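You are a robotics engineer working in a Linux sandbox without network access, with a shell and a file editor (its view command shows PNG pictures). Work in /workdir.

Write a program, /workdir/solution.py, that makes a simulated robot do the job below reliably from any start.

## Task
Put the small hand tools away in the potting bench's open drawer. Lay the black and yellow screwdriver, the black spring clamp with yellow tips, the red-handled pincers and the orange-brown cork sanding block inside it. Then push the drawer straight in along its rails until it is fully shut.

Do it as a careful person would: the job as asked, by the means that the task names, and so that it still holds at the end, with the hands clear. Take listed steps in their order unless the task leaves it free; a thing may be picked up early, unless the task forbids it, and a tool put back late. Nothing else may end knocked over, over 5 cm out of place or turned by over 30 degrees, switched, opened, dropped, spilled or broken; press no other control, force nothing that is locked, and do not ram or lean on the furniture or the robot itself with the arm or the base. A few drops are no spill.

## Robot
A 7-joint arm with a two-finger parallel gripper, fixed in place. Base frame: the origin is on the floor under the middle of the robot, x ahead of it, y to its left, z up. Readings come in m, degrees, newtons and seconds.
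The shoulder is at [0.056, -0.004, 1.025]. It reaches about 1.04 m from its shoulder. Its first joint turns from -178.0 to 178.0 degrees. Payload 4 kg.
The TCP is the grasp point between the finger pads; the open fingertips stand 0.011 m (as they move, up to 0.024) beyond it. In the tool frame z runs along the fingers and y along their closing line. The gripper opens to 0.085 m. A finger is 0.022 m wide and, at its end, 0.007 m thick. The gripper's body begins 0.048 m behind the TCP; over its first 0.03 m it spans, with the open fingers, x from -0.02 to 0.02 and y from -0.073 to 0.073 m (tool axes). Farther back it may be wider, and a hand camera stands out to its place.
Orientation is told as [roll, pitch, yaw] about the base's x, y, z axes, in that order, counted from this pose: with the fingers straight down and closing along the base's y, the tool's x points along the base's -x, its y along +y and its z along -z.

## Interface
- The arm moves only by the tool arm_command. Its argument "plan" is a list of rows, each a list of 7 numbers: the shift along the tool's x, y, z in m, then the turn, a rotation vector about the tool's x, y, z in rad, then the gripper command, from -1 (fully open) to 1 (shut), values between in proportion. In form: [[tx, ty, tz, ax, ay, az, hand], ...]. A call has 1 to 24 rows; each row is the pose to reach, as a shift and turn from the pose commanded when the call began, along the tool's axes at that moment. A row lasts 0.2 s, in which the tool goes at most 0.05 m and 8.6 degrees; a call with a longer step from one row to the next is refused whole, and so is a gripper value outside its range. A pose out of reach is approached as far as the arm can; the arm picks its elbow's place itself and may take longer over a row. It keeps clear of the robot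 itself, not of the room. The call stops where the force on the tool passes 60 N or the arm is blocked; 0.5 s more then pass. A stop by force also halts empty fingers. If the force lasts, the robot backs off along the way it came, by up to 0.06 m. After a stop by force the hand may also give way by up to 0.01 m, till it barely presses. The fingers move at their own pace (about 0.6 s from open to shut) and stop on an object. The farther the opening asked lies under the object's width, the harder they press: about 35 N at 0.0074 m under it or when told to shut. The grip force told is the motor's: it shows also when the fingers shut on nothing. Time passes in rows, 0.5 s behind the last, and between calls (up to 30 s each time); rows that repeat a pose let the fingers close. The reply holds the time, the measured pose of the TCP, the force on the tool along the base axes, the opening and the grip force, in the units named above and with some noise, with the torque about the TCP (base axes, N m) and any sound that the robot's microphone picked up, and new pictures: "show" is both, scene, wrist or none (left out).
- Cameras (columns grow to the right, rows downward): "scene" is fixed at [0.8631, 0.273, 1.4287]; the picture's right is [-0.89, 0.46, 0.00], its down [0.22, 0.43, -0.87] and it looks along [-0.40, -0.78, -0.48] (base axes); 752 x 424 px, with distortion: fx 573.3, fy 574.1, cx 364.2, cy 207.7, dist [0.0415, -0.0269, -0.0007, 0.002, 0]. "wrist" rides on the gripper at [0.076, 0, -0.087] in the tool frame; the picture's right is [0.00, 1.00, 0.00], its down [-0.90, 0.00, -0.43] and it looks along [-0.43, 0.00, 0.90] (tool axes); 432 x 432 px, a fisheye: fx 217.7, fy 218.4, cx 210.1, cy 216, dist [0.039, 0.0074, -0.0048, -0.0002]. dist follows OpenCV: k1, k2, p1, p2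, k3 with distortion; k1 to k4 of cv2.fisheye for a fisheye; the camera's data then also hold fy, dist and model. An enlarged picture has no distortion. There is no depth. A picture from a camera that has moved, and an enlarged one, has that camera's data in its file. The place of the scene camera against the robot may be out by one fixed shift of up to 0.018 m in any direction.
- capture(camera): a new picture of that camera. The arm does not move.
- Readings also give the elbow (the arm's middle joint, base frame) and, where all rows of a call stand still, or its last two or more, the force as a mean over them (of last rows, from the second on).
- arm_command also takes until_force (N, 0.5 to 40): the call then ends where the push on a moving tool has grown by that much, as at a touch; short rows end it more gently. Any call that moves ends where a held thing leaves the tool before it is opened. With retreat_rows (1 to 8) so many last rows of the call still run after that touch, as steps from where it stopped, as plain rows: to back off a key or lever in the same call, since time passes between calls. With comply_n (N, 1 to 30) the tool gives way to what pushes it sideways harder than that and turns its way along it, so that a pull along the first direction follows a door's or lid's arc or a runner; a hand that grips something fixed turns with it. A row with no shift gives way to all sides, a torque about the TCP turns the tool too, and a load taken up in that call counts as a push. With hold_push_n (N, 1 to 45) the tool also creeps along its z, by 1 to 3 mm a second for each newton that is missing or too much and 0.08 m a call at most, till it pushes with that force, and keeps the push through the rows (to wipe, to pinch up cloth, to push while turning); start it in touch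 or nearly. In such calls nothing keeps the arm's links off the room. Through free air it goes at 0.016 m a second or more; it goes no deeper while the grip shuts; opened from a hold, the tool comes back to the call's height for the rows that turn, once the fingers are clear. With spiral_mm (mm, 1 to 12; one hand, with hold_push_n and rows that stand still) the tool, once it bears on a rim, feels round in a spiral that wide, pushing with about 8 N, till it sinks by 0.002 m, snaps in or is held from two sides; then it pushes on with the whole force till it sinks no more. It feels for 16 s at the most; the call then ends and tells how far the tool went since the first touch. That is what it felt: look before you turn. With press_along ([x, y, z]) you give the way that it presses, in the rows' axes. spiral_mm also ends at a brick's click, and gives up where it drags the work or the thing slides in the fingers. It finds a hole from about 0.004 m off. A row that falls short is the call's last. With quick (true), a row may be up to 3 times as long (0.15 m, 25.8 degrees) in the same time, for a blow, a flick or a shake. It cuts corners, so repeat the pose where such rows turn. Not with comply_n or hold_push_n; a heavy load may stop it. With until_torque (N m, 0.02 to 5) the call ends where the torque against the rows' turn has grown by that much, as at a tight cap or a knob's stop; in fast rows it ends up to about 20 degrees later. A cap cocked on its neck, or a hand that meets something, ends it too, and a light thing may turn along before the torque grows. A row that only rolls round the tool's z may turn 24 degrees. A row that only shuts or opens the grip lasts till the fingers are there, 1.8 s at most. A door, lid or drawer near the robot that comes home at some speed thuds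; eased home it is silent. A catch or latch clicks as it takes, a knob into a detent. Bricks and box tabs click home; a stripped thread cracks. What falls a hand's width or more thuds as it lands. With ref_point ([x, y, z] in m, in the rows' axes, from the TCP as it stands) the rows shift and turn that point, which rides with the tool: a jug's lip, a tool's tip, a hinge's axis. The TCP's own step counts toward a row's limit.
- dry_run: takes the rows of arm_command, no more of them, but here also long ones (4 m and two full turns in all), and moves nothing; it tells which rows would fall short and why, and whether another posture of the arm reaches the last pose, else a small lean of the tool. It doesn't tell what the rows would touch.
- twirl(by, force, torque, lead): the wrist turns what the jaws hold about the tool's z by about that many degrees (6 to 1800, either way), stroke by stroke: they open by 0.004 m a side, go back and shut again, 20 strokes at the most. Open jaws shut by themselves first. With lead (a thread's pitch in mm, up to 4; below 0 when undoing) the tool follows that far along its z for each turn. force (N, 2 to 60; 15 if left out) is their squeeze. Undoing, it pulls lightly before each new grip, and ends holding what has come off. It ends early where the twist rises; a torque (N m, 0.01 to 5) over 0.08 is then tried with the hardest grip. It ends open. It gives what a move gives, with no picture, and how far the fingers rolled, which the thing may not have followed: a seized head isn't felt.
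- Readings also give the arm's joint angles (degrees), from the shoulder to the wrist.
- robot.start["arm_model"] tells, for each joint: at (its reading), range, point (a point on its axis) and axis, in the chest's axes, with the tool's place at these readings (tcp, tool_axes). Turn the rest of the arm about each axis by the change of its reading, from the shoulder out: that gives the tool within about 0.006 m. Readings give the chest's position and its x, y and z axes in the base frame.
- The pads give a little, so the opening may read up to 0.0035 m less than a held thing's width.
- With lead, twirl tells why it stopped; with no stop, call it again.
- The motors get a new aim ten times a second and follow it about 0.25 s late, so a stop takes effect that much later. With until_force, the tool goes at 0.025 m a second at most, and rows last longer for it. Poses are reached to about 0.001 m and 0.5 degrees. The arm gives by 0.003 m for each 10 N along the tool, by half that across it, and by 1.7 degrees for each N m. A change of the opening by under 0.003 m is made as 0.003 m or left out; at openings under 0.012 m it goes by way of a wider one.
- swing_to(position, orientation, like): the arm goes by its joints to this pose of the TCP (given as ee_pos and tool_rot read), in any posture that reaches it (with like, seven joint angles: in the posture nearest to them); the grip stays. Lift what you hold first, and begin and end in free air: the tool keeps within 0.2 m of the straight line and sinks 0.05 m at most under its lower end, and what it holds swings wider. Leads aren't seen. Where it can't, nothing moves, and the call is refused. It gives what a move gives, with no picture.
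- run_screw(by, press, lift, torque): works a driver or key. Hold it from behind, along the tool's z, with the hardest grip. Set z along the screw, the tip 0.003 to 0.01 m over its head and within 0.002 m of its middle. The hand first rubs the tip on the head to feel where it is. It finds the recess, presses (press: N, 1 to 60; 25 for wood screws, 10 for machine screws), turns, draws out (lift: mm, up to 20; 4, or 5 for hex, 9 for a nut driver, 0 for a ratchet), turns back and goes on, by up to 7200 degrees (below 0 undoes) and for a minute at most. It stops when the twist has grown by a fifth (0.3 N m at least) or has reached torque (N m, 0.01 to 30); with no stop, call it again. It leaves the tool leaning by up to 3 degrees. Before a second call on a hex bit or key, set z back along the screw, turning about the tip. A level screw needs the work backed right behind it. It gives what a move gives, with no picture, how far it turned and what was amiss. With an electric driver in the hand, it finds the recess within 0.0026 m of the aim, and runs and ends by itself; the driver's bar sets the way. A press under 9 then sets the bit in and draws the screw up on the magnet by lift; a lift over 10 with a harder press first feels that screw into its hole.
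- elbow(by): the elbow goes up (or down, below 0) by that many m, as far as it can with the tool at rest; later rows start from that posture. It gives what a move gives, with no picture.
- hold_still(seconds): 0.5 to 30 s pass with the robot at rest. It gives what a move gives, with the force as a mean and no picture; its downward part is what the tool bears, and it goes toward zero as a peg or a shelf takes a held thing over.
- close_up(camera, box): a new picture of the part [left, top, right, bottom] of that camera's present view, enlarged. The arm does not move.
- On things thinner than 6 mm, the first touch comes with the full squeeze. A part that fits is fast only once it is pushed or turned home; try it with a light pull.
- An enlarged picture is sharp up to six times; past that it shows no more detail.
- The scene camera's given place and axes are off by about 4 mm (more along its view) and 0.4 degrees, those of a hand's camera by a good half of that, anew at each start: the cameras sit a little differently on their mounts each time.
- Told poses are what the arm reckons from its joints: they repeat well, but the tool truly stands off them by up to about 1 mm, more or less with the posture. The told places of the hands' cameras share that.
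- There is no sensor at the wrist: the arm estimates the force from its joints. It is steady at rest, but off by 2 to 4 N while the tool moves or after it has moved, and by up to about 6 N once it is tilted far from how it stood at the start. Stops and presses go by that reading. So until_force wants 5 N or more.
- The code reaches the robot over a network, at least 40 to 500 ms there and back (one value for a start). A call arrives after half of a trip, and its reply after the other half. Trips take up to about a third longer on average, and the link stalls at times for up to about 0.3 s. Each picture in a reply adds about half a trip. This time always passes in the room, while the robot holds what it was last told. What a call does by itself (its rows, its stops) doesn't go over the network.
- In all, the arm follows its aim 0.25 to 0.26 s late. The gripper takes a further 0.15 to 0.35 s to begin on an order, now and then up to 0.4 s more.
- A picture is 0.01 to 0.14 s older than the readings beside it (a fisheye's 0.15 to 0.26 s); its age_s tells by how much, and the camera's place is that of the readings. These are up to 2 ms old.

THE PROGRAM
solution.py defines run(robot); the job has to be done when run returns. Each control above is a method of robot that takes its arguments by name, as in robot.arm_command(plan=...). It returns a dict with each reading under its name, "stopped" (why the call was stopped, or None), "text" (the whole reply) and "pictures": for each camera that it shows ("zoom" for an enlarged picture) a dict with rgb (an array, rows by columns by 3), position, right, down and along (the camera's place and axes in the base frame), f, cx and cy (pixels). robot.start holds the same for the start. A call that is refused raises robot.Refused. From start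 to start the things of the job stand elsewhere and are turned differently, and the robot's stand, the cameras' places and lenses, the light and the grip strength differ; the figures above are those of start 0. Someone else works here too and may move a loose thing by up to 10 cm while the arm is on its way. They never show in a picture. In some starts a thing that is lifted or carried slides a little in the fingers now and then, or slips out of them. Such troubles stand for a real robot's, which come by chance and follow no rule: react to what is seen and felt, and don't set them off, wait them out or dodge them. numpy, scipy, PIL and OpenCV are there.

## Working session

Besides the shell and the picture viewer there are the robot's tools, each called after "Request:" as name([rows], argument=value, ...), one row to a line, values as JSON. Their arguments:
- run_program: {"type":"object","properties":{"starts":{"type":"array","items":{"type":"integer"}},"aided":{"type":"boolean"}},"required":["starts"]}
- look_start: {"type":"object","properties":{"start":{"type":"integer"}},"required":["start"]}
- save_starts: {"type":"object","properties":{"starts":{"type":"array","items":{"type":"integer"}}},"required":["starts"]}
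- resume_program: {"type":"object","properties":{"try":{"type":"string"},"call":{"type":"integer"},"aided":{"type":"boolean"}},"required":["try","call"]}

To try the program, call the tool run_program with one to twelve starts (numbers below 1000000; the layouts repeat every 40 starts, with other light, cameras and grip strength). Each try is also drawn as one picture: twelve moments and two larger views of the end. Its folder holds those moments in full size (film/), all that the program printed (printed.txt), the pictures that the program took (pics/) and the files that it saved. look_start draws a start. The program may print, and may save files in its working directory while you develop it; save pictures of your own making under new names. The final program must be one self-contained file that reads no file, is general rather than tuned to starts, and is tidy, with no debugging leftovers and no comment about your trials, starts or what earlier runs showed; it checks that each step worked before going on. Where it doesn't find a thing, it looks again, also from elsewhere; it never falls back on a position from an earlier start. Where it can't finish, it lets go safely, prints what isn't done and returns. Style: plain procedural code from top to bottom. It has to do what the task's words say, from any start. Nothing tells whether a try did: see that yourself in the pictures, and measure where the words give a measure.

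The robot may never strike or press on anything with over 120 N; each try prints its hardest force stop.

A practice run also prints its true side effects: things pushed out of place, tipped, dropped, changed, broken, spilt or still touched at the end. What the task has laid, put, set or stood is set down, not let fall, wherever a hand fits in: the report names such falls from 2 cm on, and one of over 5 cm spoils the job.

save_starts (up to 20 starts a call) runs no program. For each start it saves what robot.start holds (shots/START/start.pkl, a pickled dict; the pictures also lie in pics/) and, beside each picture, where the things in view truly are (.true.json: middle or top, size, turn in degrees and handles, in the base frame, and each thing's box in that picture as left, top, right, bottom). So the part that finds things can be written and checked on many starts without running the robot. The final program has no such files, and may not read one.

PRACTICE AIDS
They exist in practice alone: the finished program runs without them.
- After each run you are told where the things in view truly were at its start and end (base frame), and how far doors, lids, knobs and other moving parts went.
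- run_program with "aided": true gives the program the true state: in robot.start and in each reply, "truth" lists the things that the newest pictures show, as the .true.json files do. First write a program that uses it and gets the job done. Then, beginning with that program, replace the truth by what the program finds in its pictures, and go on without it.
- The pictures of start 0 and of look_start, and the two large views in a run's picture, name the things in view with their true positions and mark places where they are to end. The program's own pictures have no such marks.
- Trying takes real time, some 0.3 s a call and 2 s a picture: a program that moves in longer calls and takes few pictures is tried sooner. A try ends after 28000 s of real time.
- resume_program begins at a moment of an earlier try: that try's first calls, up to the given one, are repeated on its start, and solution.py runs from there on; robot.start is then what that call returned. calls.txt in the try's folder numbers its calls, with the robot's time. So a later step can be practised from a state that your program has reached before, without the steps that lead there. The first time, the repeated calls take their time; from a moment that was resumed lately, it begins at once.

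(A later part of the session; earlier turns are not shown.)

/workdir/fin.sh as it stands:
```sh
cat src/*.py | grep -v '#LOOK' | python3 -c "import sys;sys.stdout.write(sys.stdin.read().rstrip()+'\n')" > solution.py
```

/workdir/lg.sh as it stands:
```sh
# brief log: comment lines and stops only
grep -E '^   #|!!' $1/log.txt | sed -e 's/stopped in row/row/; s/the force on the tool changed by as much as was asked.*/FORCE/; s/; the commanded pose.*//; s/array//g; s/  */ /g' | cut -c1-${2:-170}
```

View /workdir/tmp/o.png

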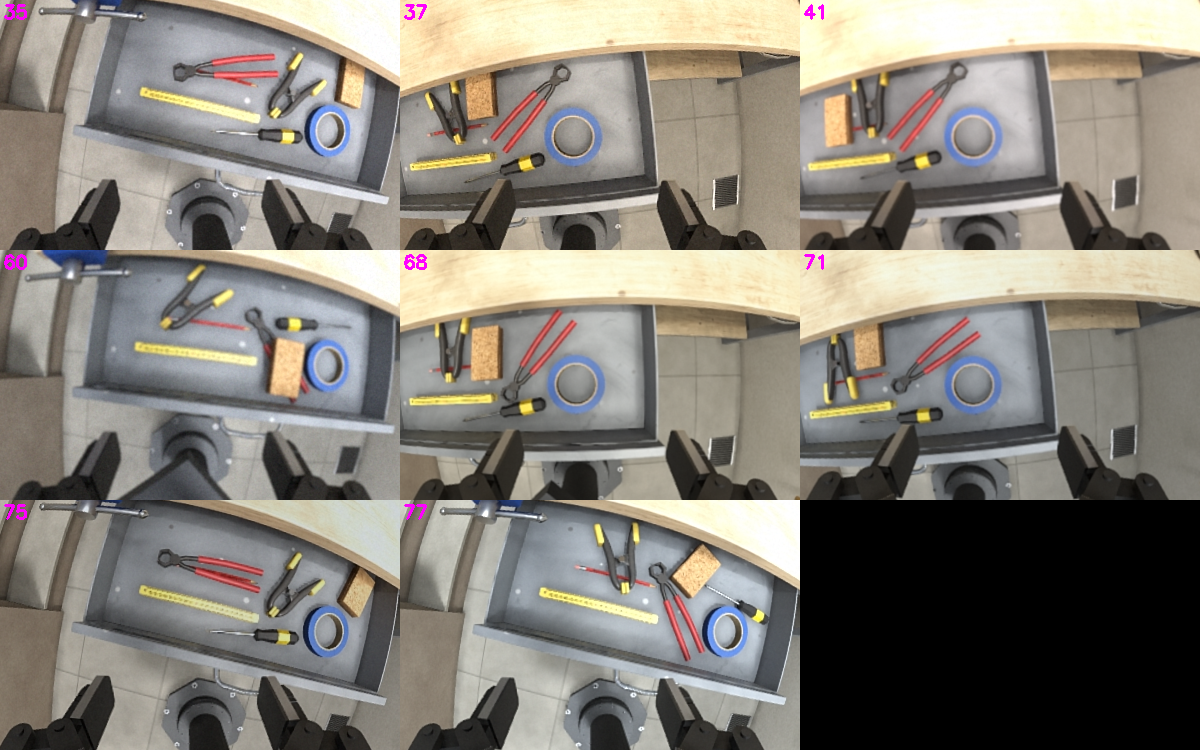

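```bash
cd /workdir && sh lg.sh runs/033_start60 200 | grep -v held | cut -c1-190 | sed -n 5,60p; grep -h "choose_berth" runs/033*/log.txt | sed -E 's/.*choose_berth ([a-z ]*).*(g0\.[0-9]+ slide [0-9.]+ cost [0-9.]+ grip [0-9.]+).*/\1 \2/' | grep block
```

```text
 # survey [scre [ 8.4 110.2 77.7] T 0.86/1.00 err[-0.8 -1.3 -0.2]] [spri [184.3 124.3 137.3] T 0.77/0.94 err[-0.7 -2.1 0.4]] [pinc [352.3 92.7 291.8] T 0.79/1.00 err[ 0.9 2.3 -0.1]] [sand [-
 # choose_berth screwdriver (([135., -24., 10.]), 'g0.727 slide 0.000 cost 2.3 grip 1.2 w28', ([ 0. , 30.002, -78. , 0. , 22. ]), ([28., 16.]))
 # follow_tools [scre [ 6.8 111.6 78.6] T 0.87/1.00 err[0.3 0.5 0.7]]
 # follow_tools [scre [ 6. 111.4 78.8] T 0.87/1.00 err[-0. 1.3 0.8]]
 # pick_up screwdriver True
 # lay_down screwdriver True
 # follow_tools [scre [134.1 -20.5 10.6] D 0.78/1.00 err[-0.9 0.8 0.7]]
 # choose_berth spring clamp (([-141., -24., -130.]), 'g0.727 slide 0.072 cost 12.1 grip 3.0 w56', ([ 0. , 6. , 15. , -8.001, 22. ]), ([-15., 5.]))
 # follow_tools [spri [182.3 124.5 136.9] T 0.53/1.00 err[ 0.9 -0.8 -0. ]]
 # follow_tools [spri [182.5 124.5 136.8] T 0.55/0.90 err[ 0.8 -1. -0.1]]
 # pick_up spring clamp True
49 197.2 straight<set_down:spring clamp<lay_down:spring clamp [-154.2 -44. 762.5] F [0.7, -1.1, 1.2] w 0.0562 43.2 [ 27 55 -38 95 29 34 112] !! row 18: FORCE
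 # lay_down spring clamp True
 # follow_tools [spri [-144.8 -22. -128.7] D 0.55/0.99 err[-0.8 -2.7 0.3] Z0.744 tilt4]
 # follow_tools [pinc [353.2 90.3 291.9] T 0.81/0.66 err[ 3.6 2.2 -0.1]]
 # follow_tools [pinc [206.7 60.5 296.4] T 0.74/0.86 err[ 2.9 2.1 -0.6]]
 # rake_nearer pincers None cost 3.5 want [204.4 67.2 291.8] got [206.7 60.5 296.4]
 # choose_berth pincers (([ 39., -90., 130.]), 'g0.727 slide 0.000 cost 11.8 grip 0.2 w45', ([180.013, 0. , -10. , 0. , 22. ]), ([-7., -6.]))
 # follow_tools [pinc [204.3 62.8 297. ] T 0.69/1.00 err[-0.3 0.9 0. ]]
 # follow_tools [pinc [204.6 62.9 296.8] T 0.70/1.00 err[-0.3 1.3 -0.2]]
 # pick_up pincers True
81 310.2 straight<set_down:pincers<lay_down:pincers [ 40.2 -89.7 753.9] F [-1.0, -0.8, -1.8] w 0.0433 36.4 [ 44 50 18 91 -24 51 -109] !! row 18: FORCE
 # lay_down pincers True
 # follow_tools [pinc [ 46.7 -98.5 129.5] D 0.80/1.00 err[ 2.2 0.5 -0.4]]
 # choose_berth sanding block (([ 60., -129., 90.]), 'g0.743 slide 0.000 cost 1.5 grip 0.4 w62', ([ 0., 0., -27., 0., 22.]), ([ 0., -0.]))
 # follow_tools [sand [-98.6 75.3 76.2] T 0.84/1.00 err[ 1.9 1.6 -0.8]]
 # follow_tools [sand [-98.5 73.2 77.5] T 0.81/1.00 err[-0.1 1.1 0.6]]
 # pick_up sanding block True
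104 386.8 straight<set_down:sanding block<lay_down:sanding block [ 59.5 -145.4 764.3] F [0.8, -0.6, 1.1] w 0.0619 43.6 [ 24 41 -13 109 16 31 -2] !! row 20: FORCE
 # lay_down sanding block True
 # follow_tools [sand [ 69.1 -126.6 90. ] D 0.84/1.00 err[ 3.5 -9. 1. ] Z0.756 tilt0]
116 439.6 straight<push_on<shut_drawer [ -0.5 18.1 772.4] F [0.0, -0.5, 2.3] w 0.0198 0.3 [ 47 46 9 117 21 -22 -20] !! heard: click row 21: FORCE
 # shut_drawer True [-0. 0.012 0.778]
sanding block  g0.727 slide 0.081 cost 13.4 grip 3.1
sanding block  g0.727 slide 0.081 cost 13.4 grip 3.1
sanding block  g0.727 slide 0.072 cost 9.8 grip 2.0
sanding block  g0.727 slide 0.018 cost 7.1 grip 0.9
sanding block  g0.743 slide 0.000 cost 1.5 grip 0.4
sanding block  g0.727 slide 0.018 cost 7.0 grip 2.6
sanding block  g0.727 slide 0.018 cost 5.2 grip 0.9
sanding block  g0.727 slide 0.063 cost 6.2 grip 2.1
sanding block  g0.727 slide 0.081 cost 9.5 grip 2.3
sanding block  g0.727 slide 0.072 cost 12.0 grip 2.3
```

```bash
cd /workdir && sh fin.sh && cp solution.py final_v2.py && python3 -c "import ast;ast.parse(open('solution.py').read())" && grep -c "" solution.py && grep -n "#LOOK\|truth\|open(" solution.py
```

```text
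1665
```

Request:
run_program(starts=[200,201,202,203,204,205,206,207,208,209], aided=false)

```text
start 200: the program ran to its end; ended at 382 s after 123 calls; force stops 0; side effects: none; picture: runs/034_start200/film.png
truly, at the start (base frame, m): cross-head screwdriver middle [0.768, -0.478, 0.893], turned 50.0 degrees; left potting bench drawer inside top [0.524, -0.412, 0.727], turned -135.0 degrees; spring clamp middle [0.571, -0.511, 0.892], turned -36.0 degrees; pincers middle [0.489, -0.642, 0.887], turned 158.0 degrees; sanding block middle [0.662, -0.396, 0.895], turned -105.0 degrees; left potting bench drawer middle [0.456, -0.343, 0.759], slid to 0.3 (shut 0.0, open 0.385); vice screw bar middle [0.692, -0.168, 0.926], turned to 0.0 degrees (shut 0.0, open 200.0)
truly, at the end (base frame, m): left potting bench drawer middle [0.668, -0.556, 0.759], slid to 0.0 (shut 0.0, open 0.385); vice screw bar middle [0.692, -0.168, 0.926], turned to 0.0 degrees (shut 0.0, open 200.0); vice jaw middle [0.744, -0.221, 0.95], slid to 0.0 (shut 0.0, open 0.08)
truly, parts that move: left potting bench drawer slides from 0 (shut) to 385 (open) mm: 300 at the start, -0 to 300 on the way, 0 at the end; vice screw bar turns from 0 (shut) to 200 (open) degrees: 0 at the start, 0 to 0 on the way, 0 at the end; pincers handle turns from 0 (shut) to 35 (open) degrees: 0 at the start, 0 to 0 on the way, 0 at the end; vice jaw slides from 0 (shut) to 80 (open) mm: 0 at the start, 0 to 0 on the way, 0 at the end
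The four tools are in the drawer and it is shut.

start 201: the program ran to its end; ended at 321 s after 97 calls; force stops 0; side effects: none; picture: runs/034_start201/film.png
truly, at the start (base frame, m): cross-head screwdriver middle [0.832, 0.064, 0.893], turned 177.0 degrees; left potting bench drawer inside top [0.712, 0.079, 0.727], turned -90.0 degrees; spring clamp middle [0.867, -0.046, 0.892], turned 148.0 degrees; pincers middle [0.798, -0.215, 0.887], turned 16.0 degrees; sanding block middle [0.83, 0.192, 0.895], turned 34.0 degrees; left potting bench drawer middle [0.615, 0.079, 0.759], slid to 0.3 (shut 0.0, open 0.385)
truly, at the end (base frame, m): left potting bench drawer middle [0.915, 0.079, 0.759], slid to 0.0 (shut 0.0, open 0.385); vice screw bar middle [0.658, 0.37, 0.926], turned to 0.0 degrees (shut 0.0, open 200.0); vice jaw middle [0.733, 0.37, 0.95], slid to 0.0 (shut 0.0, open 0.08)
truly, parts that move: left potting bench drawer slides from 0 (shut) to 385 (open) mm: 300 at the start, -0 to 300 on the way, 0 at the end; vice screw bar turns from 0 (shut) to 200 (open) degrees: 0 at the start, 0 to 0 on the way, 0 at the end; vice jaw slides from 0 (shut) to 80 (open) mm: 0 at the start, 0 to 0 on the way, 0 at the end; pincers handle turns from 0 (shut) to 35 (open) degrees: 0 at the start, 0 to 0 on the way, 0 at the end; right potting bench drawer slides from 0 (shut) to 385 (open) mm: 0 at the start, 0 to 0 on the way, 0 at the end
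The four tools are in the drawer and it is shut.

start 202: the program ran to its end; ended at 330 s after 101 calls; force stops 0; side effects: none; picture: runs/034_start202/film.png
truly, at the start (base frame, m): cross-head screwdriver middle [0.593, 0.552, 0.893], turned 4.0 degrees; left potting bench drawer inside top [0.412, 0.453, 0.727], turned -45.0 degrees; spring clamp middle [0.628, 0.418, 0.892], turned 51.0 degrees; pincers middle [0.692, 0.284, 0.887], turned -146.0 degrees; sanding block middle [0.489, 0.786, 0.895], turned -146.0 degrees; left potting bench drawer middle [0.344, 0.385, 0.759], slid to 0.3 (shut 0.0, open 0.385); masking tape middle [0.456, 0.257, 0.739], turned -45.0 degrees
truly, at the end (base frame, m): left potting bench drawer middle [0.556, 0.597, 0.759], slid to 0.0 (shut 0.0, open 0.385); vice screw bar middle [0.168, 0.621, 0.926], turned to 0.0 degrees (shut 0.0, open 200.0); vice jaw middle [0.221, 0.674, 0.95], slid to 0.0 (shut 0.0, open 0.08)
truly, parts that move: left potting bench drawer slides from 0 (shut) to 385 (open) mm: 300 at the start, -0 to 300 on the way, 0 at the end; pincers handle turns from 0 (shut) to 35 (open) degrees: 0 at the start, 0 to 0 on the way, -0 at the end; vice screw bar turns from 0 (shut) to 200 (open) degrees: 0 at the start, 0 to 0 on the way, 0 at the end; vice jaw slides from 0 (shut) to 80 (open) mm: 0 at the start, 0 to 0 on the way, 0 at the end; right potting bench drawer slides from 0 (shut) to 385 (open) mm: 0 at the start, 0 to 0 on the way, 0 at the end
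The four tools are in the drawer and it is shut.

start 203: the program ran to its end; ended at 350 s after 109 calls; force stops 0; side effects: none; picture: runs/034_start203/film.png
truly, at the start (base frame, m): cross-head screwdriver middle [0.466, 0.551, 0.893], turned -45.0 degrees; left potting bench drawer inside top [0.342, 0.524, 0.727], turned -45.0 degrees; spring clamp middle [0.279, 0.638, 0.892], turned 130.0 degrees; pincers middle [0.633, 0.559, 0.887], turned 117.0 degrees; sanding block middle [0.422, 0.742, 0.895], turned 30.0 degrees; left potting bench drawer middle [0.273, 0.455, 0.759], slid to 0.3 (shut 0.0, open 0.385)
truly, at the end (base frame, m): left potting bench drawer middle [0.485, 0.667, 0.759], slid to 0.0 (shut 0.0, open 0.385); vice screw bar middle [0.098, 0.691, 0.926], turned to 0.0 degrees (shut 0.0, open 200.0); vice jaw middle [0.15, 0.744, 0.95], slid to 0.0 (shut 0.0, open 0.08)
truly, parts that move: left potting bench drawer slides from 0 (shut) to 385 (open) mm: 300 at the start, -0 to 300 on the way, 0 at the end; vice screw bar turns from 0 (shut) to 200 (open) degrees: 0 at the start, 0 to 0 on the way, 0 at the end; vice jaw slides from 0 (shut) to 80 (open) mm: 0 at the start, 0 to 0 on the way, 0 at the end; pincers handle turns from 0 (shut) to 35 (open) degrees: 0 at the start, 0 to 0 on the way, 0 at the end
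The four tools are in the drawer and it is shut.

start 204: the program ran to its end; ended at 376 s after 121 calls; force stops 0; side effects: none; picture: runs/034_start204/film.png
truly, at the start (base frame, m): cross-head screwdriver middle [0.318, 0.636, 0.893], turned -26.0 degrees; left potting bench drawer inside top [0.342, 0.524, 0.727], turned -45.0 degrees; spring clamp middle [0.475, 0.533, 0.892], turned -158.0 degrees; pincers middle [0.551, 0.444, 0.887], turned 32.0 degrees; sanding block middle [0.393, 0.737, 0.895], turned -42.0 degrees; left potting bench drawer middle [0.273, 0.455, 0.759], slid to 0.3 (shut 0.0, open 0.385)
truly, at the end (base frame, m): left potting bench drawer middle [0.485, 0.667, 0.759], slid to 0.0 (shut 0.0, open 0.385); vice screw bar middle [0.098, 0.691, 0.926], turned to 0.0 degrees (shut 0.0, open 200.0); vice jaw middle [0.15, 0.744, 0.95], slid to 0.0 (shut 0.0, open 0.08)
truly, parts that move: left potting bench drawer slides from 0 (shut) to 385 (open) mm: 300 at the start, -0 to 300 on the way, 0 at the end; pincers handle turns from 0 (shut) to 35 (open) degrees: -0 at the start, -0 to -0 on the way, 0 at the end; vice screw bar turns from 0 (shut) to 200 (open) degrees: 0 at the start, 0 to 0 on the way, 0 at the end; vice jaw slides from 0 (shut) to 80 (open) mm: 0 at the start, 0 to 0 on the way, 0 at the end
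The screwdriver slipped out of the fingers.
The four tools are in the drawer and it is shut.

start 205: the program ran to its end; ended at 310 s after 100 calls; force stops 0; side effects: none; picture: runs/034_start205/film.png
truly, at the start (base frame, m): cross-head screwdriver middle [0.672, -0.46, 0.893], turned -45.0 degrees; left potting bench drawer inside top [0.559, -0.377, 0.727], turned -135.0 degrees; spring clamp middle [0.643, -0.586, 0.892], turned -94.0 degrees; pincers middle [0.429, -0.596, 0.887], turned -107.0 degrees; sanding block middle [0.718, -0.398, 0.895], turned 133.0 degrees; left potting bench drawer middle [0.491, -0.308, 0.759], slid to 0.3 (shut 0.0, open 0.385); pincers handle middle [0.416, -0.586, 0.887], turned to 0.0 degrees (shut 0.0, open 35.0); vice screw bar middle [0.727, -0.133, 0.926], turned to 0.0 degrees (shut 0.0, open 200.0)
truly, at the end (base frame, m): left potting bench drawer middle [0.703, -0.52, 0.759], slid to 0.0 (shut 0.0, open 0.385); vice screw bar middle [0.727, -0.133, 0.926], turned to 0.0 degrees (shut 0.0, open 200.0); vice jaw middle [0.78, -0.186, 0.95], slid to 0.0 (shut 0.0, open 0.08)
truly, parts that move: left potting bench drawer slides from 0 (shut) to 385 (open) mm: 300 at the start, -0 to 300 on the way, 0 at the end; pincers handle turns from 0 (shut) to 35 (open) degrees: 0 at the start, 0 to 0 on the way, 0 at the end; vice screw bar turns from 0 (shut) to 200 (open) degrees: 0 at the start, 0 to 0 on the way, 0 at the end; vice jaw slides from 0 (shut) to 80 (open) mm: 0 at the start, 0 to 0 on the way, 0 at the end
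The four tools are in the drawer and it is shut.

start 206: the program ran to its end; ended at 441 s after 143 calls; force stops 0; side effects: none; picture: runs/034_start206/film.png
truly, at the start (base frame, m): cross-head screwdriver middle [0.574, 0.645, 0.893], turned -50.0 degrees; left potting bench drawer inside top [0.483, 0.382, 0.727], turned -45.0 degrees; spring clamp middle [0.591, 0.357, 0.892], turned -58.0 degrees; pincers middle [0.88, 0.076, 0.887], turned 140.0 degrees; sanding block middle [0.488, 0.583, 0.895], turned -158.0 degrees; left potting bench drawer middle [0.414, 0.314, 0.759], slid to 0.3 (shut 0.0, open 0.385); masking tape middle [0.527, 0.186, 0.739], turned -45.0 degrees
truly, at the end (base frame, m): left potting bench drawer middle [0.627, 0.526, 0.759], slid to 0.0 (shut 0.0, open 0.385); vice screw bar middle [0.239, 0.55, 0.926], turned to 0.0 degrees (shut 0.0, open 200.0); vice jaw middle [0.292, 0.603, 0.95], slid to 0.0 (shut 0.0, open 0.08)
truly, parts that move: left potting bench drawer slides from 0 (shut) to 385 (open) mm: 300 at the start, -0 to 300 on the way, 0 at the end; vice screw bar turns from 0 (shut) to 200 (open) degrees: 0 at the start, 0 to 0 on the way, 0 at the end; vice jaw slides from 0 (shut) to 80 (open) mm: 0 at the start, 0 to 0 on the way, 0 at the end; pincers handle turns from 0 (shut) to 35 (open) degrees: 0 at the start, 0 to 0 on the way, 0 at the end; right potting bench drawer slides from 0 (shut) to 385 (open) mm: 0 at the start, 0 to 0 on the way, 0 at the end
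The pincers slipped out of the fingers.
The four tools are in the drawer and it is shut.

start 207: the program ran to its end; ended at 379 s after 134 calls; force stops 0; side effects: none; picture: runs/034_start207/film.png
truly, at the start (base frame, m): cross-head screwdriver middle [0.654, -0.422, 0.893], turned 131.0 degrees; left potting bench drawer inside top [0.559, -0.377, 0.727], turned -135.0 degrees; spring clamp middle [0.603, -0.609, 0.892], turned 147.0 degrees; pincers middle [0.263, -0.759, 0.887], turned 55.0 degrees; sanding block middle [0.794, -0.391, 0.895], turned -108.0 degrees; left potting bench drawer middle [0.491, -0.308, 0.759], slid to 0.3 (shut 0.0, open 0.385); masking tape middle [0.363, -0.421, 0.739], turned -135.0 degrees
truly, at the end (base frame, m): left potting bench drawer middle [0.703, -0.52, 0.759], slid to 0.0 (shut 0.0, open 0.385); vice screw bar middle [0.727, -0.133, 0.926], turned to 0.0 degrees (shut 0.0, open 200.0); vice jaw middle [0.78, -0.185, 0.95], slid to 0.0 (shut 0.0, open 0.08)
truly, parts that move: left potting bench drawer slides from 0 (shut) to 385 (open) mm: 300 at the start, -0 to 300 on the way, 0 at the end; vice screw bar turns from 0 (shut) to 200 (open) degrees: 0 at the start, 0 to 0 on the way, 0 at the end; vice jaw slides from 0 (shut) to 80 (open) mm: 0 at the start, 0 to 0 on the way, 0 at the end; pincers handle turns from 0 (shut) to 35 (open) degrees: 0 at the start, 0 to 0 on the way, -0 at the end; right potting bench drawer slides from 0 (shut) to 385 (open) mm: 0 at the start, 0 to 0 on the way, 0 at the end
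The four tools are in the drawer and it is shut.

start 208: the program ran to its end; ended at 313 s after 102 calls; force stops 0; side effects: none; picture: runs/034_start208/film.png
truly, at the start (base frame, m): cross-head screwdriver middle [0.592, -0.452, 0.893], turned -52.0 degrees; left potting bench drawer inside top [0.453, -0.412, 0.727], turned -135.0 degrees; spring clamp middle [0.533, -0.589, 0.892], turned 141.0 degrees; pincers middle [0.301, -0.637, 0.887], turned 39.0 degrees; sanding block middle [0.629, -0.389, 0.895], turned -45.0 degrees; left potting bench drawer middle [0.385, -0.343, 0.759], slid to 0.3 (shut 0.0, open 0.385); vice screw bar middle [0.621, -0.168, 0.926], turned to 0.0 degrees (shut 0.0, open 200.0); vice jaw middle [0.674, -0.221, 0.95], slid to 0.0 (shut 0.0, open 0.08); folding rule middle [0.448, -0.237, 0.744], turned -135.0 degrees; pencil middle [0.483, -0.3, 0.731], turned -135.0 degrees
truly, at the end (base frame, m): left potting bench drawer middle [0.597, -0.556, 0.759], slid to 0.0 (shut 0.0, open 0.385); vice screw bar middle [0.621, -0.168, 0.926], turned to 0.0 degrees (shut 0.0, open 200.0); vice jaw middle [0.674, -0.221, 0.95], slid to 0.0 (shut 0.0, open 0.08)
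truly, parts that move: left potting bench drawer slides from 0 (shut) to 385 (open) mm: 300 at the start, -0 to 300 on the way, 0 at the end; vice screw bar turns from 0 (shut) to 200 (open) degrees: 0 at the start, 0 to 0 on the way, 0 at the end; vice jaw slides from 0 (shut) to 80 (open) mm: 0 at the start, 0 to 0 on the way, 0 at the end; pincers handle turns from 0 (shut) to 35 (open) degrees: 0 at the start, 0 to 0 on the way, -0 at the end
The four tools are in the drawer and it is shut.

start 209: the program ran to its end; ended at 345 s after 116 calls; force stops 0; side effects: none; picture: runs/034_start209/film.png
truly, at the start (base frame, m): cross-head screwdriver middle [0.593, 0.473, 0.893], turned 48.0 degrees; left potting bench drawer inside top [0.412, 0.524, 0.727], turned -45.0 degrees; spring clamp middle [0.438, 0.636, 0.892], turned -26.0 degrees; pincers middle [0.565, 0.562, 0.887], turned -131.0 degrees; sanding block middle [0.501, 0.739, 0.895], turned -84.0 degrees; left potting bench drawer middle [0.344, 0.455, 0.759], slid to 0.3 (shut 0.0, open 0.385); vice screw bar middle [0.168, 0.691, 0.926], turned to 0.0 degrees (shut 0.0, open 200.0); vice jaw middle [0.221, 0.744, 0.95], slid to 0.0 (shut 0.0, open 0.08); folding rule middle [0.237, 0.518, 0.744], turned -45.0 degrees
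truly, at the end (base frame, m): left potting bench drawer middle [0.556, 0.667, 0.759], slid to 0.0 (shut 0.0, open 0.385); vice screw bar middle [0.168, 0.691, 0.926], turned to 0.0 degrees (shut 0.0, open 200.0); vice jaw middle [0.221, 0.744, 0.95], slid to 0.0 (shut 0.0, open 0.08)
truly, parts that move: left potting bench drawer slides from 0 (shut) to 385 (open) mm: 300 at the start, -0 to 300 on the way, 0 at the end; vice screw bar turns from 0 (shut) to 200 (open) degrees: 0 at the start, 0 to 0 on the way, 0 at the end; vice jaw slides from 0 (shut) to 80 (open) mm: 0 at the start, 0 to 0 on the way, 0 at the end; pincers handle turns from 0 (shut) to 35 (open) degrees: 0 at the start, 0 to 0 on the way, 0 at the end
The four tools are in the drawer and it is shut.
```

```bash
cd /workdir && cat > tmp/end2.py <<'EOF'
import glob,os,json,cv2,numpy as np
runs=sorted(glob.glob(os.environ['R']));ims=[]
for r in runs:
    f=sorted(glob.glob(r+'/pics/*wrist.png'))[-2:]
    pair=[cv2.resize(cv2.imread(p)[80:300,0:432],None,fx=0.75,fy=0.75,interpolation=cv2.INTER_AREA) for p in f]
    im=np.hstack(pair);cv2.putText(im,r.split('start')[1],(3,18),0,0.6,(255,0,255),2);ims.append(im)
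while len(ims)%2: ims.append(ims[0]*0)
cv2.imwrite('tmp/o.png',np.vstack([np.hstack(ims[i:i+2]) for i in range(0,len(ims),2)]))
EOF
R='runs/034*' python3 - < tmp/end2.py
```

```text
(no output)
```

View /workdir/tmp/o.png

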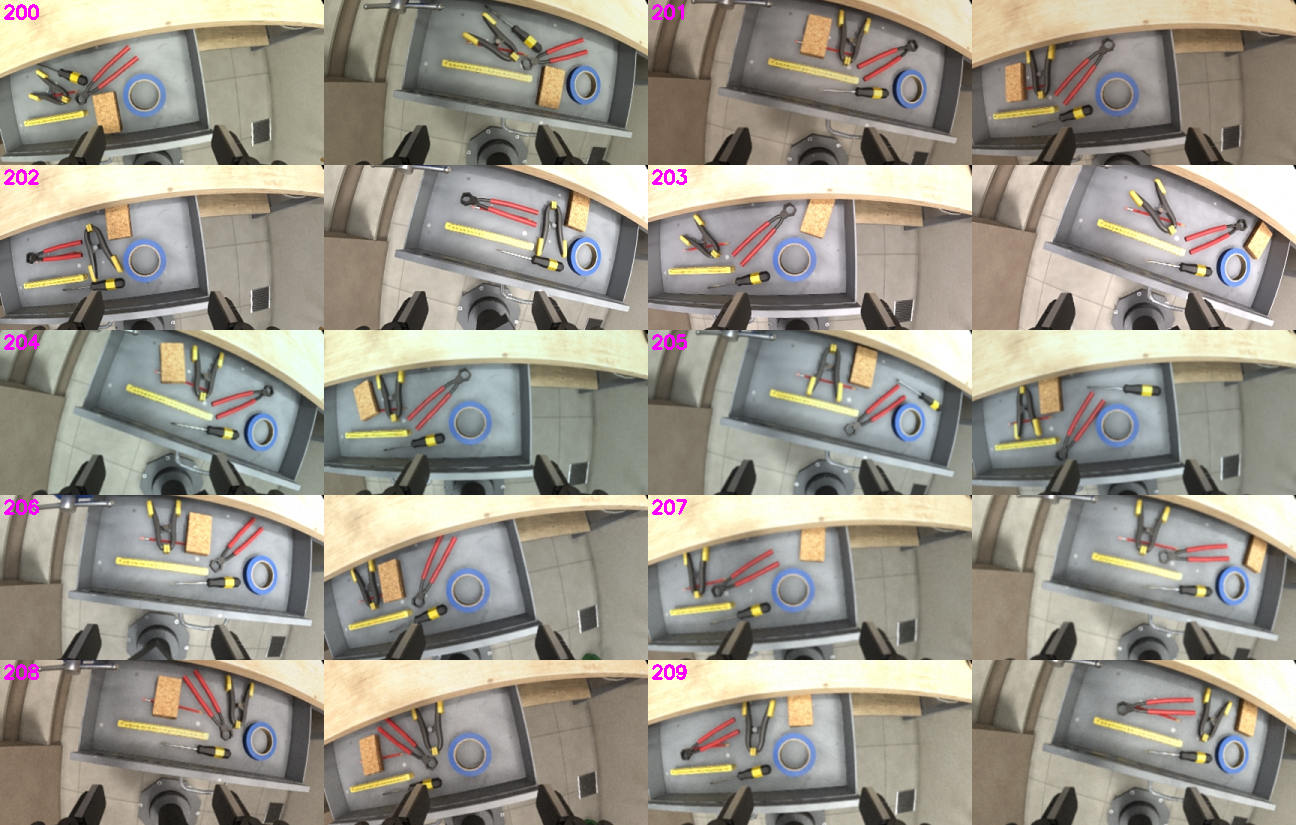

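Request:
run_program(starts=[210,211,212,213,214,215,216,217,218,219], aided=false)

```text
start 210: the program ran to its end; ended at 355 s after 115 calls; force stops 0; side effects: none; picture: runs/035_start210/film.png
truly, at the start (base frame, m): cross-head screwdriver middle [0.574, 0.396, 0.893], turned 101.0 degrees; left potting bench drawer inside top [0.483, 0.382, 0.727], turned -45.0 degrees; spring clamp middle [0.803, 0.226, 0.892], turned -137.0 degrees; pincers middle [0.738, 0.348, 0.887], turned -142.0 degrees; sanding block middle [0.515, 0.614, 0.895], turned -118.0 degrees; left potting bench drawer middle [0.414, 0.314, 0.759], slid to 0.3 (shut 0.0, open 0.385)
truly, at the end (base frame, m): left potting bench drawer middle [0.627, 0.526, 0.759], slid to 0.0 (shut 0.0, open 0.385); vice screw bar middle [0.239, 0.55, 0.926], turned to 0.0 degrees (shut 0.0, open 200.0); vice jaw middle [0.292, 0.603, 0.95], slid to 0.0 (shut 0.0, open 0.08)
truly, parts that move: left potting bench drawer slides from 0 (shut) to 385 (open) mm: 300 at the start, -0 to 300 on the way, 0 at the end; pincers handle turns from 0 (shut) to 35 (open) degrees: 0 at the start, 0 to 0 on the way, -0 at the end; vice screw bar turns from 0 (shut) to 200 (open) degrees: 0 at the start, 0 to 0 on the way, 0 at the end; vice jaw slides from 0 (shut) to 80 (open) mm: 0 at the start, 0 to 0 on the way, 0 at the end; right potting bench drawer slides from 0 (shut) to 385 (open) mm: 0 at the start, 0 to 0 on the way, 0 at the end
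The four tools are in the drawer and it is shut.

start 211: the program ran to its end; ended at 308 s after 98 calls; force stops 0; side effects: none; picture: runs/035_start211/film.png
truly, at the start (base frame, m): cross-head screwdriver middle [0.83, 0.235, 0.893], turned -35.0 degrees; left potting bench drawer inside top [0.624, 0.1, 0.727], turned -45.0 degrees; spring clamp middle [0.726, 0.104, 0.892], turned -169.0 degrees; pincers middle [0.84, -0.044, 0.887], turned -26.0 degrees; sanding block middle [0.588, 0.225, 0.895], turned 79.0 degrees; left potting bench drawer middle [0.556, 0.031, 0.759], slid to 0.3 (shut 0.0, open 0.385); vice screw bar middle [0.38, 0.267, 0.926], turned to 0.0 degrees (shut 0.0, open 200.0); vice jaw middle [0.433, 0.32, 0.95], slid to 0.0 (shut 0.0, open 0.08)
truly, at the end (base frame, m): left potting bench drawer middle [0.768, 0.243, 0.759], slid to 0.0 (shut 0.0, open 0.385); vice screw bar middle [0.38, 0.267, 0.926], turned to 0.0 degrees (shut 0.0, open 200.0); vice jaw middle [0.433, 0.32, 0.95], slid to 0.0 (shut 0.0, open 0.08)
truly, parts that move: left potting bench drawer slides from 0 (shut) to 385 (open) mm: 300 at the start, -0 to 300 on the way, 0 at the end; vice screw bar turns from 0 (shut) to 200 (open) degrees: 0 at the start, 0 to 0 on the way, 0 at the end; vice jaw slides from 0 (shut) to 80 (open) mm: 0 at the start, 0 to 0 on the way, 0 at the end; pincers handle turns from 0 (shut) to 35 (open) degrees: 0 at the start, 0 to 0 on the way, 0 at the end
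The four tools are in the drawer and it is shut.

start 212: the program ran to its end; ended at 329 s after 113 calls; force stops 0; side effects: none; picture: runs/035_start212/film.png
truly, at the start (base frame, m): cross-head screwdriver middle [0.822, 0.196, 0.893], turned -98.0 degrees; left potting bench drawer inside top [0.612, 0.079, 0.727], turned -90.0 degrees; spring clamp middle [0.782, -0.122, 0.892], turned 76.0 degrees; pincers middle [0.681, -0.219, 0.887], turned -65.0 degrees; sanding block middle [0.71, 0.194, 0.895], turned -129.0 degrees; left potting bench drawer middle [0.515, 0.079, 0.759], slid to 0.3 (shut 0.0, open 0.385); vice screw bar middle [0.558, 0.37, 0.926], turned to 0.0 degrees (shut 0.0, open 200.0); vice jaw middle [0.633, 0.37, 0.95], slid to 0.0 (shut 0.0, open 0.08); folding rule middle [0.484, 0.199, 0.744], turned -90.0 degrees; pencil middle [0.554, 0.179, 0.731], turned -90.0 degrees
truly, at the end (base frame, m): left potting bench drawer middle [0.815, 0.079, 0.759], slid to 0.0 (shut 0.0, open 0.385); vice screw bar middle [0.558, 0.37, 0.926], turned to 0.0 degrees (shut 0.0, open 200.0); vice jaw middle [0.633, 0.37, 0.95], slid to 0.0 (shut 0.0, open 0.08)
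truly, parts that move: left potting bench drawer slides from 0 (shut) to 385 (open) mm: 300 at the start, -0 to 300 on the way, 0 at the end; vice screw bar turns from 0 (shut) to 200 (open) degrees: 0 at the start, 0 to 0 on the way, 0 at the end; vice jaw slides from 0 (shut) to 80 (open) mm: 0 at the start, 0 to 0 on the way, 0 at the end; pincers handle turns from 0 (shut) to 35 (open) degrees: 0 at the start, 0 to 0 on the way, 0 at the end
The four tools are in the drawer and it is shut.

start 213: the program ran to its end; ended at 342 s after 106 calls; force stops 0; side effects: none; picture: runs/035_start213/film.png
truly, at the start (base frame, m): cross-head screwdriver middle [0.495, 0.565, 0.893], turned 45.0 degrees; left potting bench drawer inside top [0.412, 0.453, 0.727], turned -45.0 degrees; spring clamp middle [0.57, 0.459, 0.892], turned -144.0 degrees; pincers middle [0.701, 0.385, 0.887], turned 34.0 degrees; sanding block middle [0.459, 0.662, 0.895], turned 88.0 degrees; left potting bench drawer middle [0.344, 0.385, 0.759], slid to 0.3 (shut 0.0, open 0.385); masking tape middle [0.456, 0.257, 0.739], turned -45.0 degrees; pincers handle middle [0.704, 0.369, 0.887], turned to 0.0 degrees (shut 0.0, open 35.0); folding rule middle [0.237, 0.448, 0.744], turned -45.0 degrees; pencil middle [0.301, 0.483, 0.731], turned -45.0 degrees; plant label middle [0.827, 0.375, 0.881], turned 45.0 degrees
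truly, at the end (base frame, m): left potting bench drawer middle [0.556, 0.597, 0.759], slid to 0.0 (shut 0.0, open 0.385); vice screw bar middle [0.168, 0.621, 0.926], turned to 0.0 degrees (shut 0.0, open 200.0); vice jaw middle [0.221, 0.674, 0.95], slid to 0.0 (shut 0.0, open 0.08)
truly, parts that move: left potting bench drawer slides from 0 (shut) to 385 (open) mm: 300 at the start, -0 to 300 on the way, 0 at the end; pincers handle turns from 0 (shut) to 35 (open) degrees: 0 at the start, 0 to 0 on the way, 0 at the end; vice screw bar turns from 0 (shut) to 200 (open) degrees: 0 at the start, 0 to 0 on the way, 0 at the end; vice jaw slides from 0 (shut) to 80 (open) mm: 0 at the start, 0 to 0 on the way, 0 at the end
The four tools are in the drawer and it is shut.

start 214: the program ran to its end; ended at 374 s after 116 calls; force stops 0; side effects: none; picture: runs/035_start214/film.png
truly, at the start (base frame, m): cross-head screwdriver middle [0.601, -0.53, 0.893], turned -45.0 degrees; left potting bench drawer inside top [0.489, -0.447, 0.727], turned -135.0 degrees; spring clamp middle [0.538, -0.588, 0.892], turned 135.0 degrees; pincers middle [0.258, -0.8, 0.887], turned 49.0 degrees; sanding block middle [0.743, -0.461, 0.895], turned 28.0 degrees; left potting bench drawer middle [0.42, -0.379, 0.759], slid to 0.3 (shut 0.0, open 0.385); masking tape middle [0.292, -0.491, 0.739], turned -135.0 degrees
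truly, at the end (base frame, m): left potting bench drawer middle [0.632, -0.591, 0.759], slid to 0.0 (shut 0.0, open 0.385); vice screw bar middle [0.656, -0.203, 0.926], turned to 0.0 degrees (shut 0.0, open 200.0); vice jaw middle [0.709, -0.256, 0.95], slid to 0.0 (shut 0.0, open 0.08)
truly, parts that move: left potting bench drawer slides from 0 (shut) to 385 (open) mm: 300 at the start, -0 to 300 on the way, 0 at the end; vice screw bar turns from 0 (shut) to 200 (open) degrees: 0 at the start, 0 to 0 on the way, 0 at the end; vice jaw slides from 0 (shut) to 80 (open) mm: 0 at the start, 0 to 0 on the way, 0 at the end; pincers handle turns from 0 (shut) to 35 (open) degrees: 0 at the start, 0 to 0 on the way, 0 at the end; right potting bench drawer slides from 0 (shut) to 385 (open) mm: 0 at the start, 0 to 0 on the way, 0 at the end
The four tools are in the drawer and it is shut.

start 215: the program ran to its end; ended at 331 s after 109 calls; force stops 0; side effects: none; picture: runs/035_start215/film.png
truly, at the start (base frame, m): cross-head screwdriver middle [0.514, 0.619, 0.893], turned 32.0 degrees; left potting bench drawer inside top [0.377, 0.489, 0.727], turned -45.0 degrees; spring clamp middle [0.696, 0.526, 0.892], turned -58.0 degrees; pincers middle [0.605, 0.375, 0.887], turned 106.0 degrees; sanding block middle [0.419, 0.708, 0.895], turned -67.0 degrees; left potting bench drawer middle [0.308, 0.42, 0.759], slid to 0.3 (shut 0.0, open 0.385)
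truly, at the end (base frame, m): left potting bench drawer middle [0.521, 0.632, 0.759], slid to 0.0 (shut 0.0, open 0.385); vice screw bar middle [0.133, 0.656, 0.926], turned to 0.0 degrees (shut 0.0, open 200.0); vice jaw middle [0.186, 0.709, 0.95], slid to 0.0 (shut 0.0, open 0.08)
truly, parts that move: left potting bench drawer slides from 0 (shut) to 385 (open) mm: 300 at the start, -0 to 300 on the way, 0 at the end; vice screw bar turns from 0 (shut) to 200 (open) degrees: 0 at the start, 0 to 0 on the way, 0 at the end; vice jaw slides from 0 (shut) to 80 (open) mm: 0 at the start, 0 to 0 on the way, 0 at the end; pincers handle turns from 0 (shut) to 35 (open) degrees: 0 at the start, 0 to 0 on the way, 0 at the end
The four tools are in the drawer and it is shut.

start 216: the program ran to its end; ended at 326 s after 103 calls; force stops 0; side effects: none; picture: runs/035_start216/film.png
truly, at the start (base frame, m): cross-head screwdriver middle [0.817, 0.116, 0.893], turned 176.0 degrees; left potting bench drawer inside top [0.662, 0.079, 0.727], turned -90.0 degrees; spring clamp middle [0.778, 0.0, 0.892], turned -107.0 degrees; pincers middle [0.757, -0.28, 0.887], turned 25.0 degrees; sanding block middle [0.731, 0.218, 0.895], turned -94.0 degrees; left potting bench drawer middle [0.565, 0.079, 0.759], slid to 0.3 (shut 0.0, open 0.385); masking tape middle [0.554, -0.091, 0.739], turned -90.0 degrees
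truly, at the end (base frame, m): left potting bench drawer middle [0.865, 0.079, 0.759], slid to 0.0 (shut 0.0, open 0.385); vice screw bar middle [0.608, 0.37, 0.926], turned to 0.0 degrees (shut 0.0, open 200.0); vice jaw middle [0.683, 0.37, 0.95], slid to 0.0 (shut 0.0, open 0.08)
truly, parts that move: left potting bench drawer slides from 0 (shut) to 385 (open) mm: 300 at the start, -0 to 300 on the way, 0 at the end; vice screw bar turns from 0 (shut) to 200 (open) degrees: 0 at the start, 0 to 0 on the way, 0 at the end; vice jaw slides from 0 (shut) to 80 (open) mm: 0 at the start, 0 to 0 on the way, 0 at the end; pincers handle turns from 0 (shut) to 35 (open) degrees: 0 at the start, 0 to 0 on the way, -0 at the end; right potting bench drawer slides from 0 (shut) to 385 (open) mm: 0 at the start, 0 to 0 on the way, 0 at the end
The four tools are in the drawer and it is shut.

start 217: the program ran to its end; ended at 378 s after 122 calls; force stops 0; side effects: none; picture: runs/035_start217/film.png
truly, at the start (base frame, m): cross-head screwdriver middle [0.566, 0.495, 0.893], turned 45.0 degrees; left potting bench drawer inside top [0.483, 0.382, 0.727], turned -45.0 degrees; spring clamp middle [0.655, 0.412, 0.892], turned -11.0 degrees; pincers middle [0.735, 0.241, 0.887], turned -153.0 degrees; sanding block middle [0.501, 0.594, 0.895], turned 70.0 degrees; left potting bench drawer middle [0.414, 0.314, 0.759], slid to 0.3 (shut 0.0, open 0.385)
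truly, at the end (base frame, m): left potting bench drawer middle [0.627, 0.526, 0.759], slid to 0.0 (shut 0.0, open 0.385); vice screw bar middle [0.239, 0.55, 0.926], turned to 0.0 degrees (shut 0.0, open 200.0); vice jaw middle [0.292, 0.603, 0.95], slid to 0.0 (shut 0.0, open 0.08)
truly, parts that move: left potting bench drawer slides from 0 (shut) to 385 (open) mm: 300 at the start, -0 to 300 on the way, 0 at the end; pincers handle turns from 0 (shut) to 35 (open) degrees: 0 at the start, 0 to 0.1 on the way, 0.1 at the end; vice screw bar turns from 0 (shut) to 200 (open) degrees: 0 at the start, 0 to 0 on the way, 0 at the end; vice jaw slides from 0 (shut) to 80 (open) mm: 0 at the start, 0 to 0 on the way, 0 at the end; right potting bench drawer slides from 0 (shut) to 385 (open) mm: 0 at the start, 0 to 0 on the way, 0 at the end
The screwdriver slipped out of the fingers.
The four tools are in the drawer and it is shut.

start 218: the program ran to its end; ended at 332 s after 108 calls; force stops 0; side effects: none; picture: runs/035_start218/film.png
truly, at the start (base frame, m): cross-head screwdriver middle [0.838, 0.06, 0.893], turned -179.0 degrees; left potting bench drawer inside top [0.662, 0.079, 0.727], turned -90.0 degrees; spring clamp middle [0.887, -0.103, 0.892], turned 62.0 degrees; pincers middle [0.739, -0.176, 0.887], turned 47.0 degrees; sanding block middle [0.887, 0.239, 0.895], turned 52.0 degrees; left potting bench drawer middle [0.565, 0.079, 0.759], slid to 0.3 (shut 0.0, open 0.385); vice screw bar middle [0.608, 0.37, 0.926], turned to 0.0 degrees (shut 0.0, open 200.0); vice jaw middle [0.683, 0.37, 0.95], slid to 0.0 (shut 0.0, open 0.08); folding rule middle [0.534, 0.199, 0.744], turned -90.0 degrees; pencil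 middle [0.604, 0.179, 0.731], turned -90.0 degrees
truly, at the end (base frame, m): left potting bench drawer middle [0.865, 0.079, 0.759], slid to 0.0 (shut 0.0, open 0.385); vice screw bar middle [0.608, 0.37, 0.926], turned to 0.0 degrees (shut 0.0, open 200.0); vice jaw middle [0.683, 0.37, 0.95], slid to 0.0 (shut 0.0, open 0.08)
truly, parts that move: left potting bench drawer slides from 0 (shut) to 385 (open) mm: 300 at the start, -0 to 300 on the way, 0 at the end; vice screw bar turns from 0 (shut) to 200 (open) degrees: 0 at the start, 0 to 0 on the way, 0 at the end; vice jaw slides from 0 (shut) to 80 (open) mm: 0 at the start, 0 to 0 on the way, 0 at the end; pincers handle turns from 0 (shut) to 35 (open) degrees: 0 at the start, 0 to 0 on the way, 0 at the end; right potting bench drawer slides from 0 (shut) to 385 (open) mm: 0 at the start, 0 to 0 on the way, 0 at the end
The four tools are in the drawer and it is shut.

start 219: the program ran to its end; ended at 432 s after 129 calls; force stops 0; side effects: none; picture: runs/035_start219/film.png
truly, at the start (base frame, m): cross-head screwdriver middle [0.108, 0.81, 0.893], turned 176.0 degrees; left potting bench drawer inside top [0.221, 0.562, 0.727], turned 0.0 degrees; spring clamp middle [0.294, 0.624, 0.892], turned 149.0 degrees; pincers middle [0.551, 0.649, 0.887], turned 138.0 degrees; sanding block middle [0.074, 0.693, 0.895], turned -36.0 degrees; left potting bench drawer middle [0.221, 0.465, 0.759], slid to 0.3 (shut 0.0, open 0.385); vice screw bar middle [-0.07, 0.508, 0.926], turned to 0.0 degrees (shut 0.0, open 200.0); vice jaw middle [-0.07, 0.583, 0.95], slid to 0.0 (shut 0.0, open 0.08); folding rule middle [0.101, 0.434, 0.744], turned 0.0 degrees; pencil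 middle [0.121, 0.504, 0.731], turned 0.0 degrees
truly, at the end (base frame, m): left potting bench drawer middle [0.221, 0.765, 0.759], slid to 0.0 (shut 0.0, open 0.385); vice screw bar middle [-0.07, 0.508, 0.926], turned to 0.0 degrees (shut 0.0, open 200.0); vice jaw middle [-0.07, 0.583, 0.95], slid to 0.0 (shut 0.0, open 0.08)
truly, parts that move: left potting bench drawer slides from 0 (shut) to 385 (open) mm: 300 at the start, -0 to 300 on the way, 0 at the end; vice screw bar turns from 0 (shut) to 200 (open) degrees: 0 at the start, 0 to 0 on the way, 0 at the end; vice jaw slides from 0 (shut) to 80 (open) mm: 0 at the start, 0 to 0 on the way, 0 at the end; pincers handle turns from 0 (shut) to 35 (open) degrees: 0 at the start, 0 to 0 on the way, 0 at the end; right potting bench drawer slides from 0 (shut) to 385 (open) mm: 0 at the start, 0 to 0 on the way, 0 at the end
The pincers slipped out of the fingers.
The four tools are in the drawer and it is shut.
```

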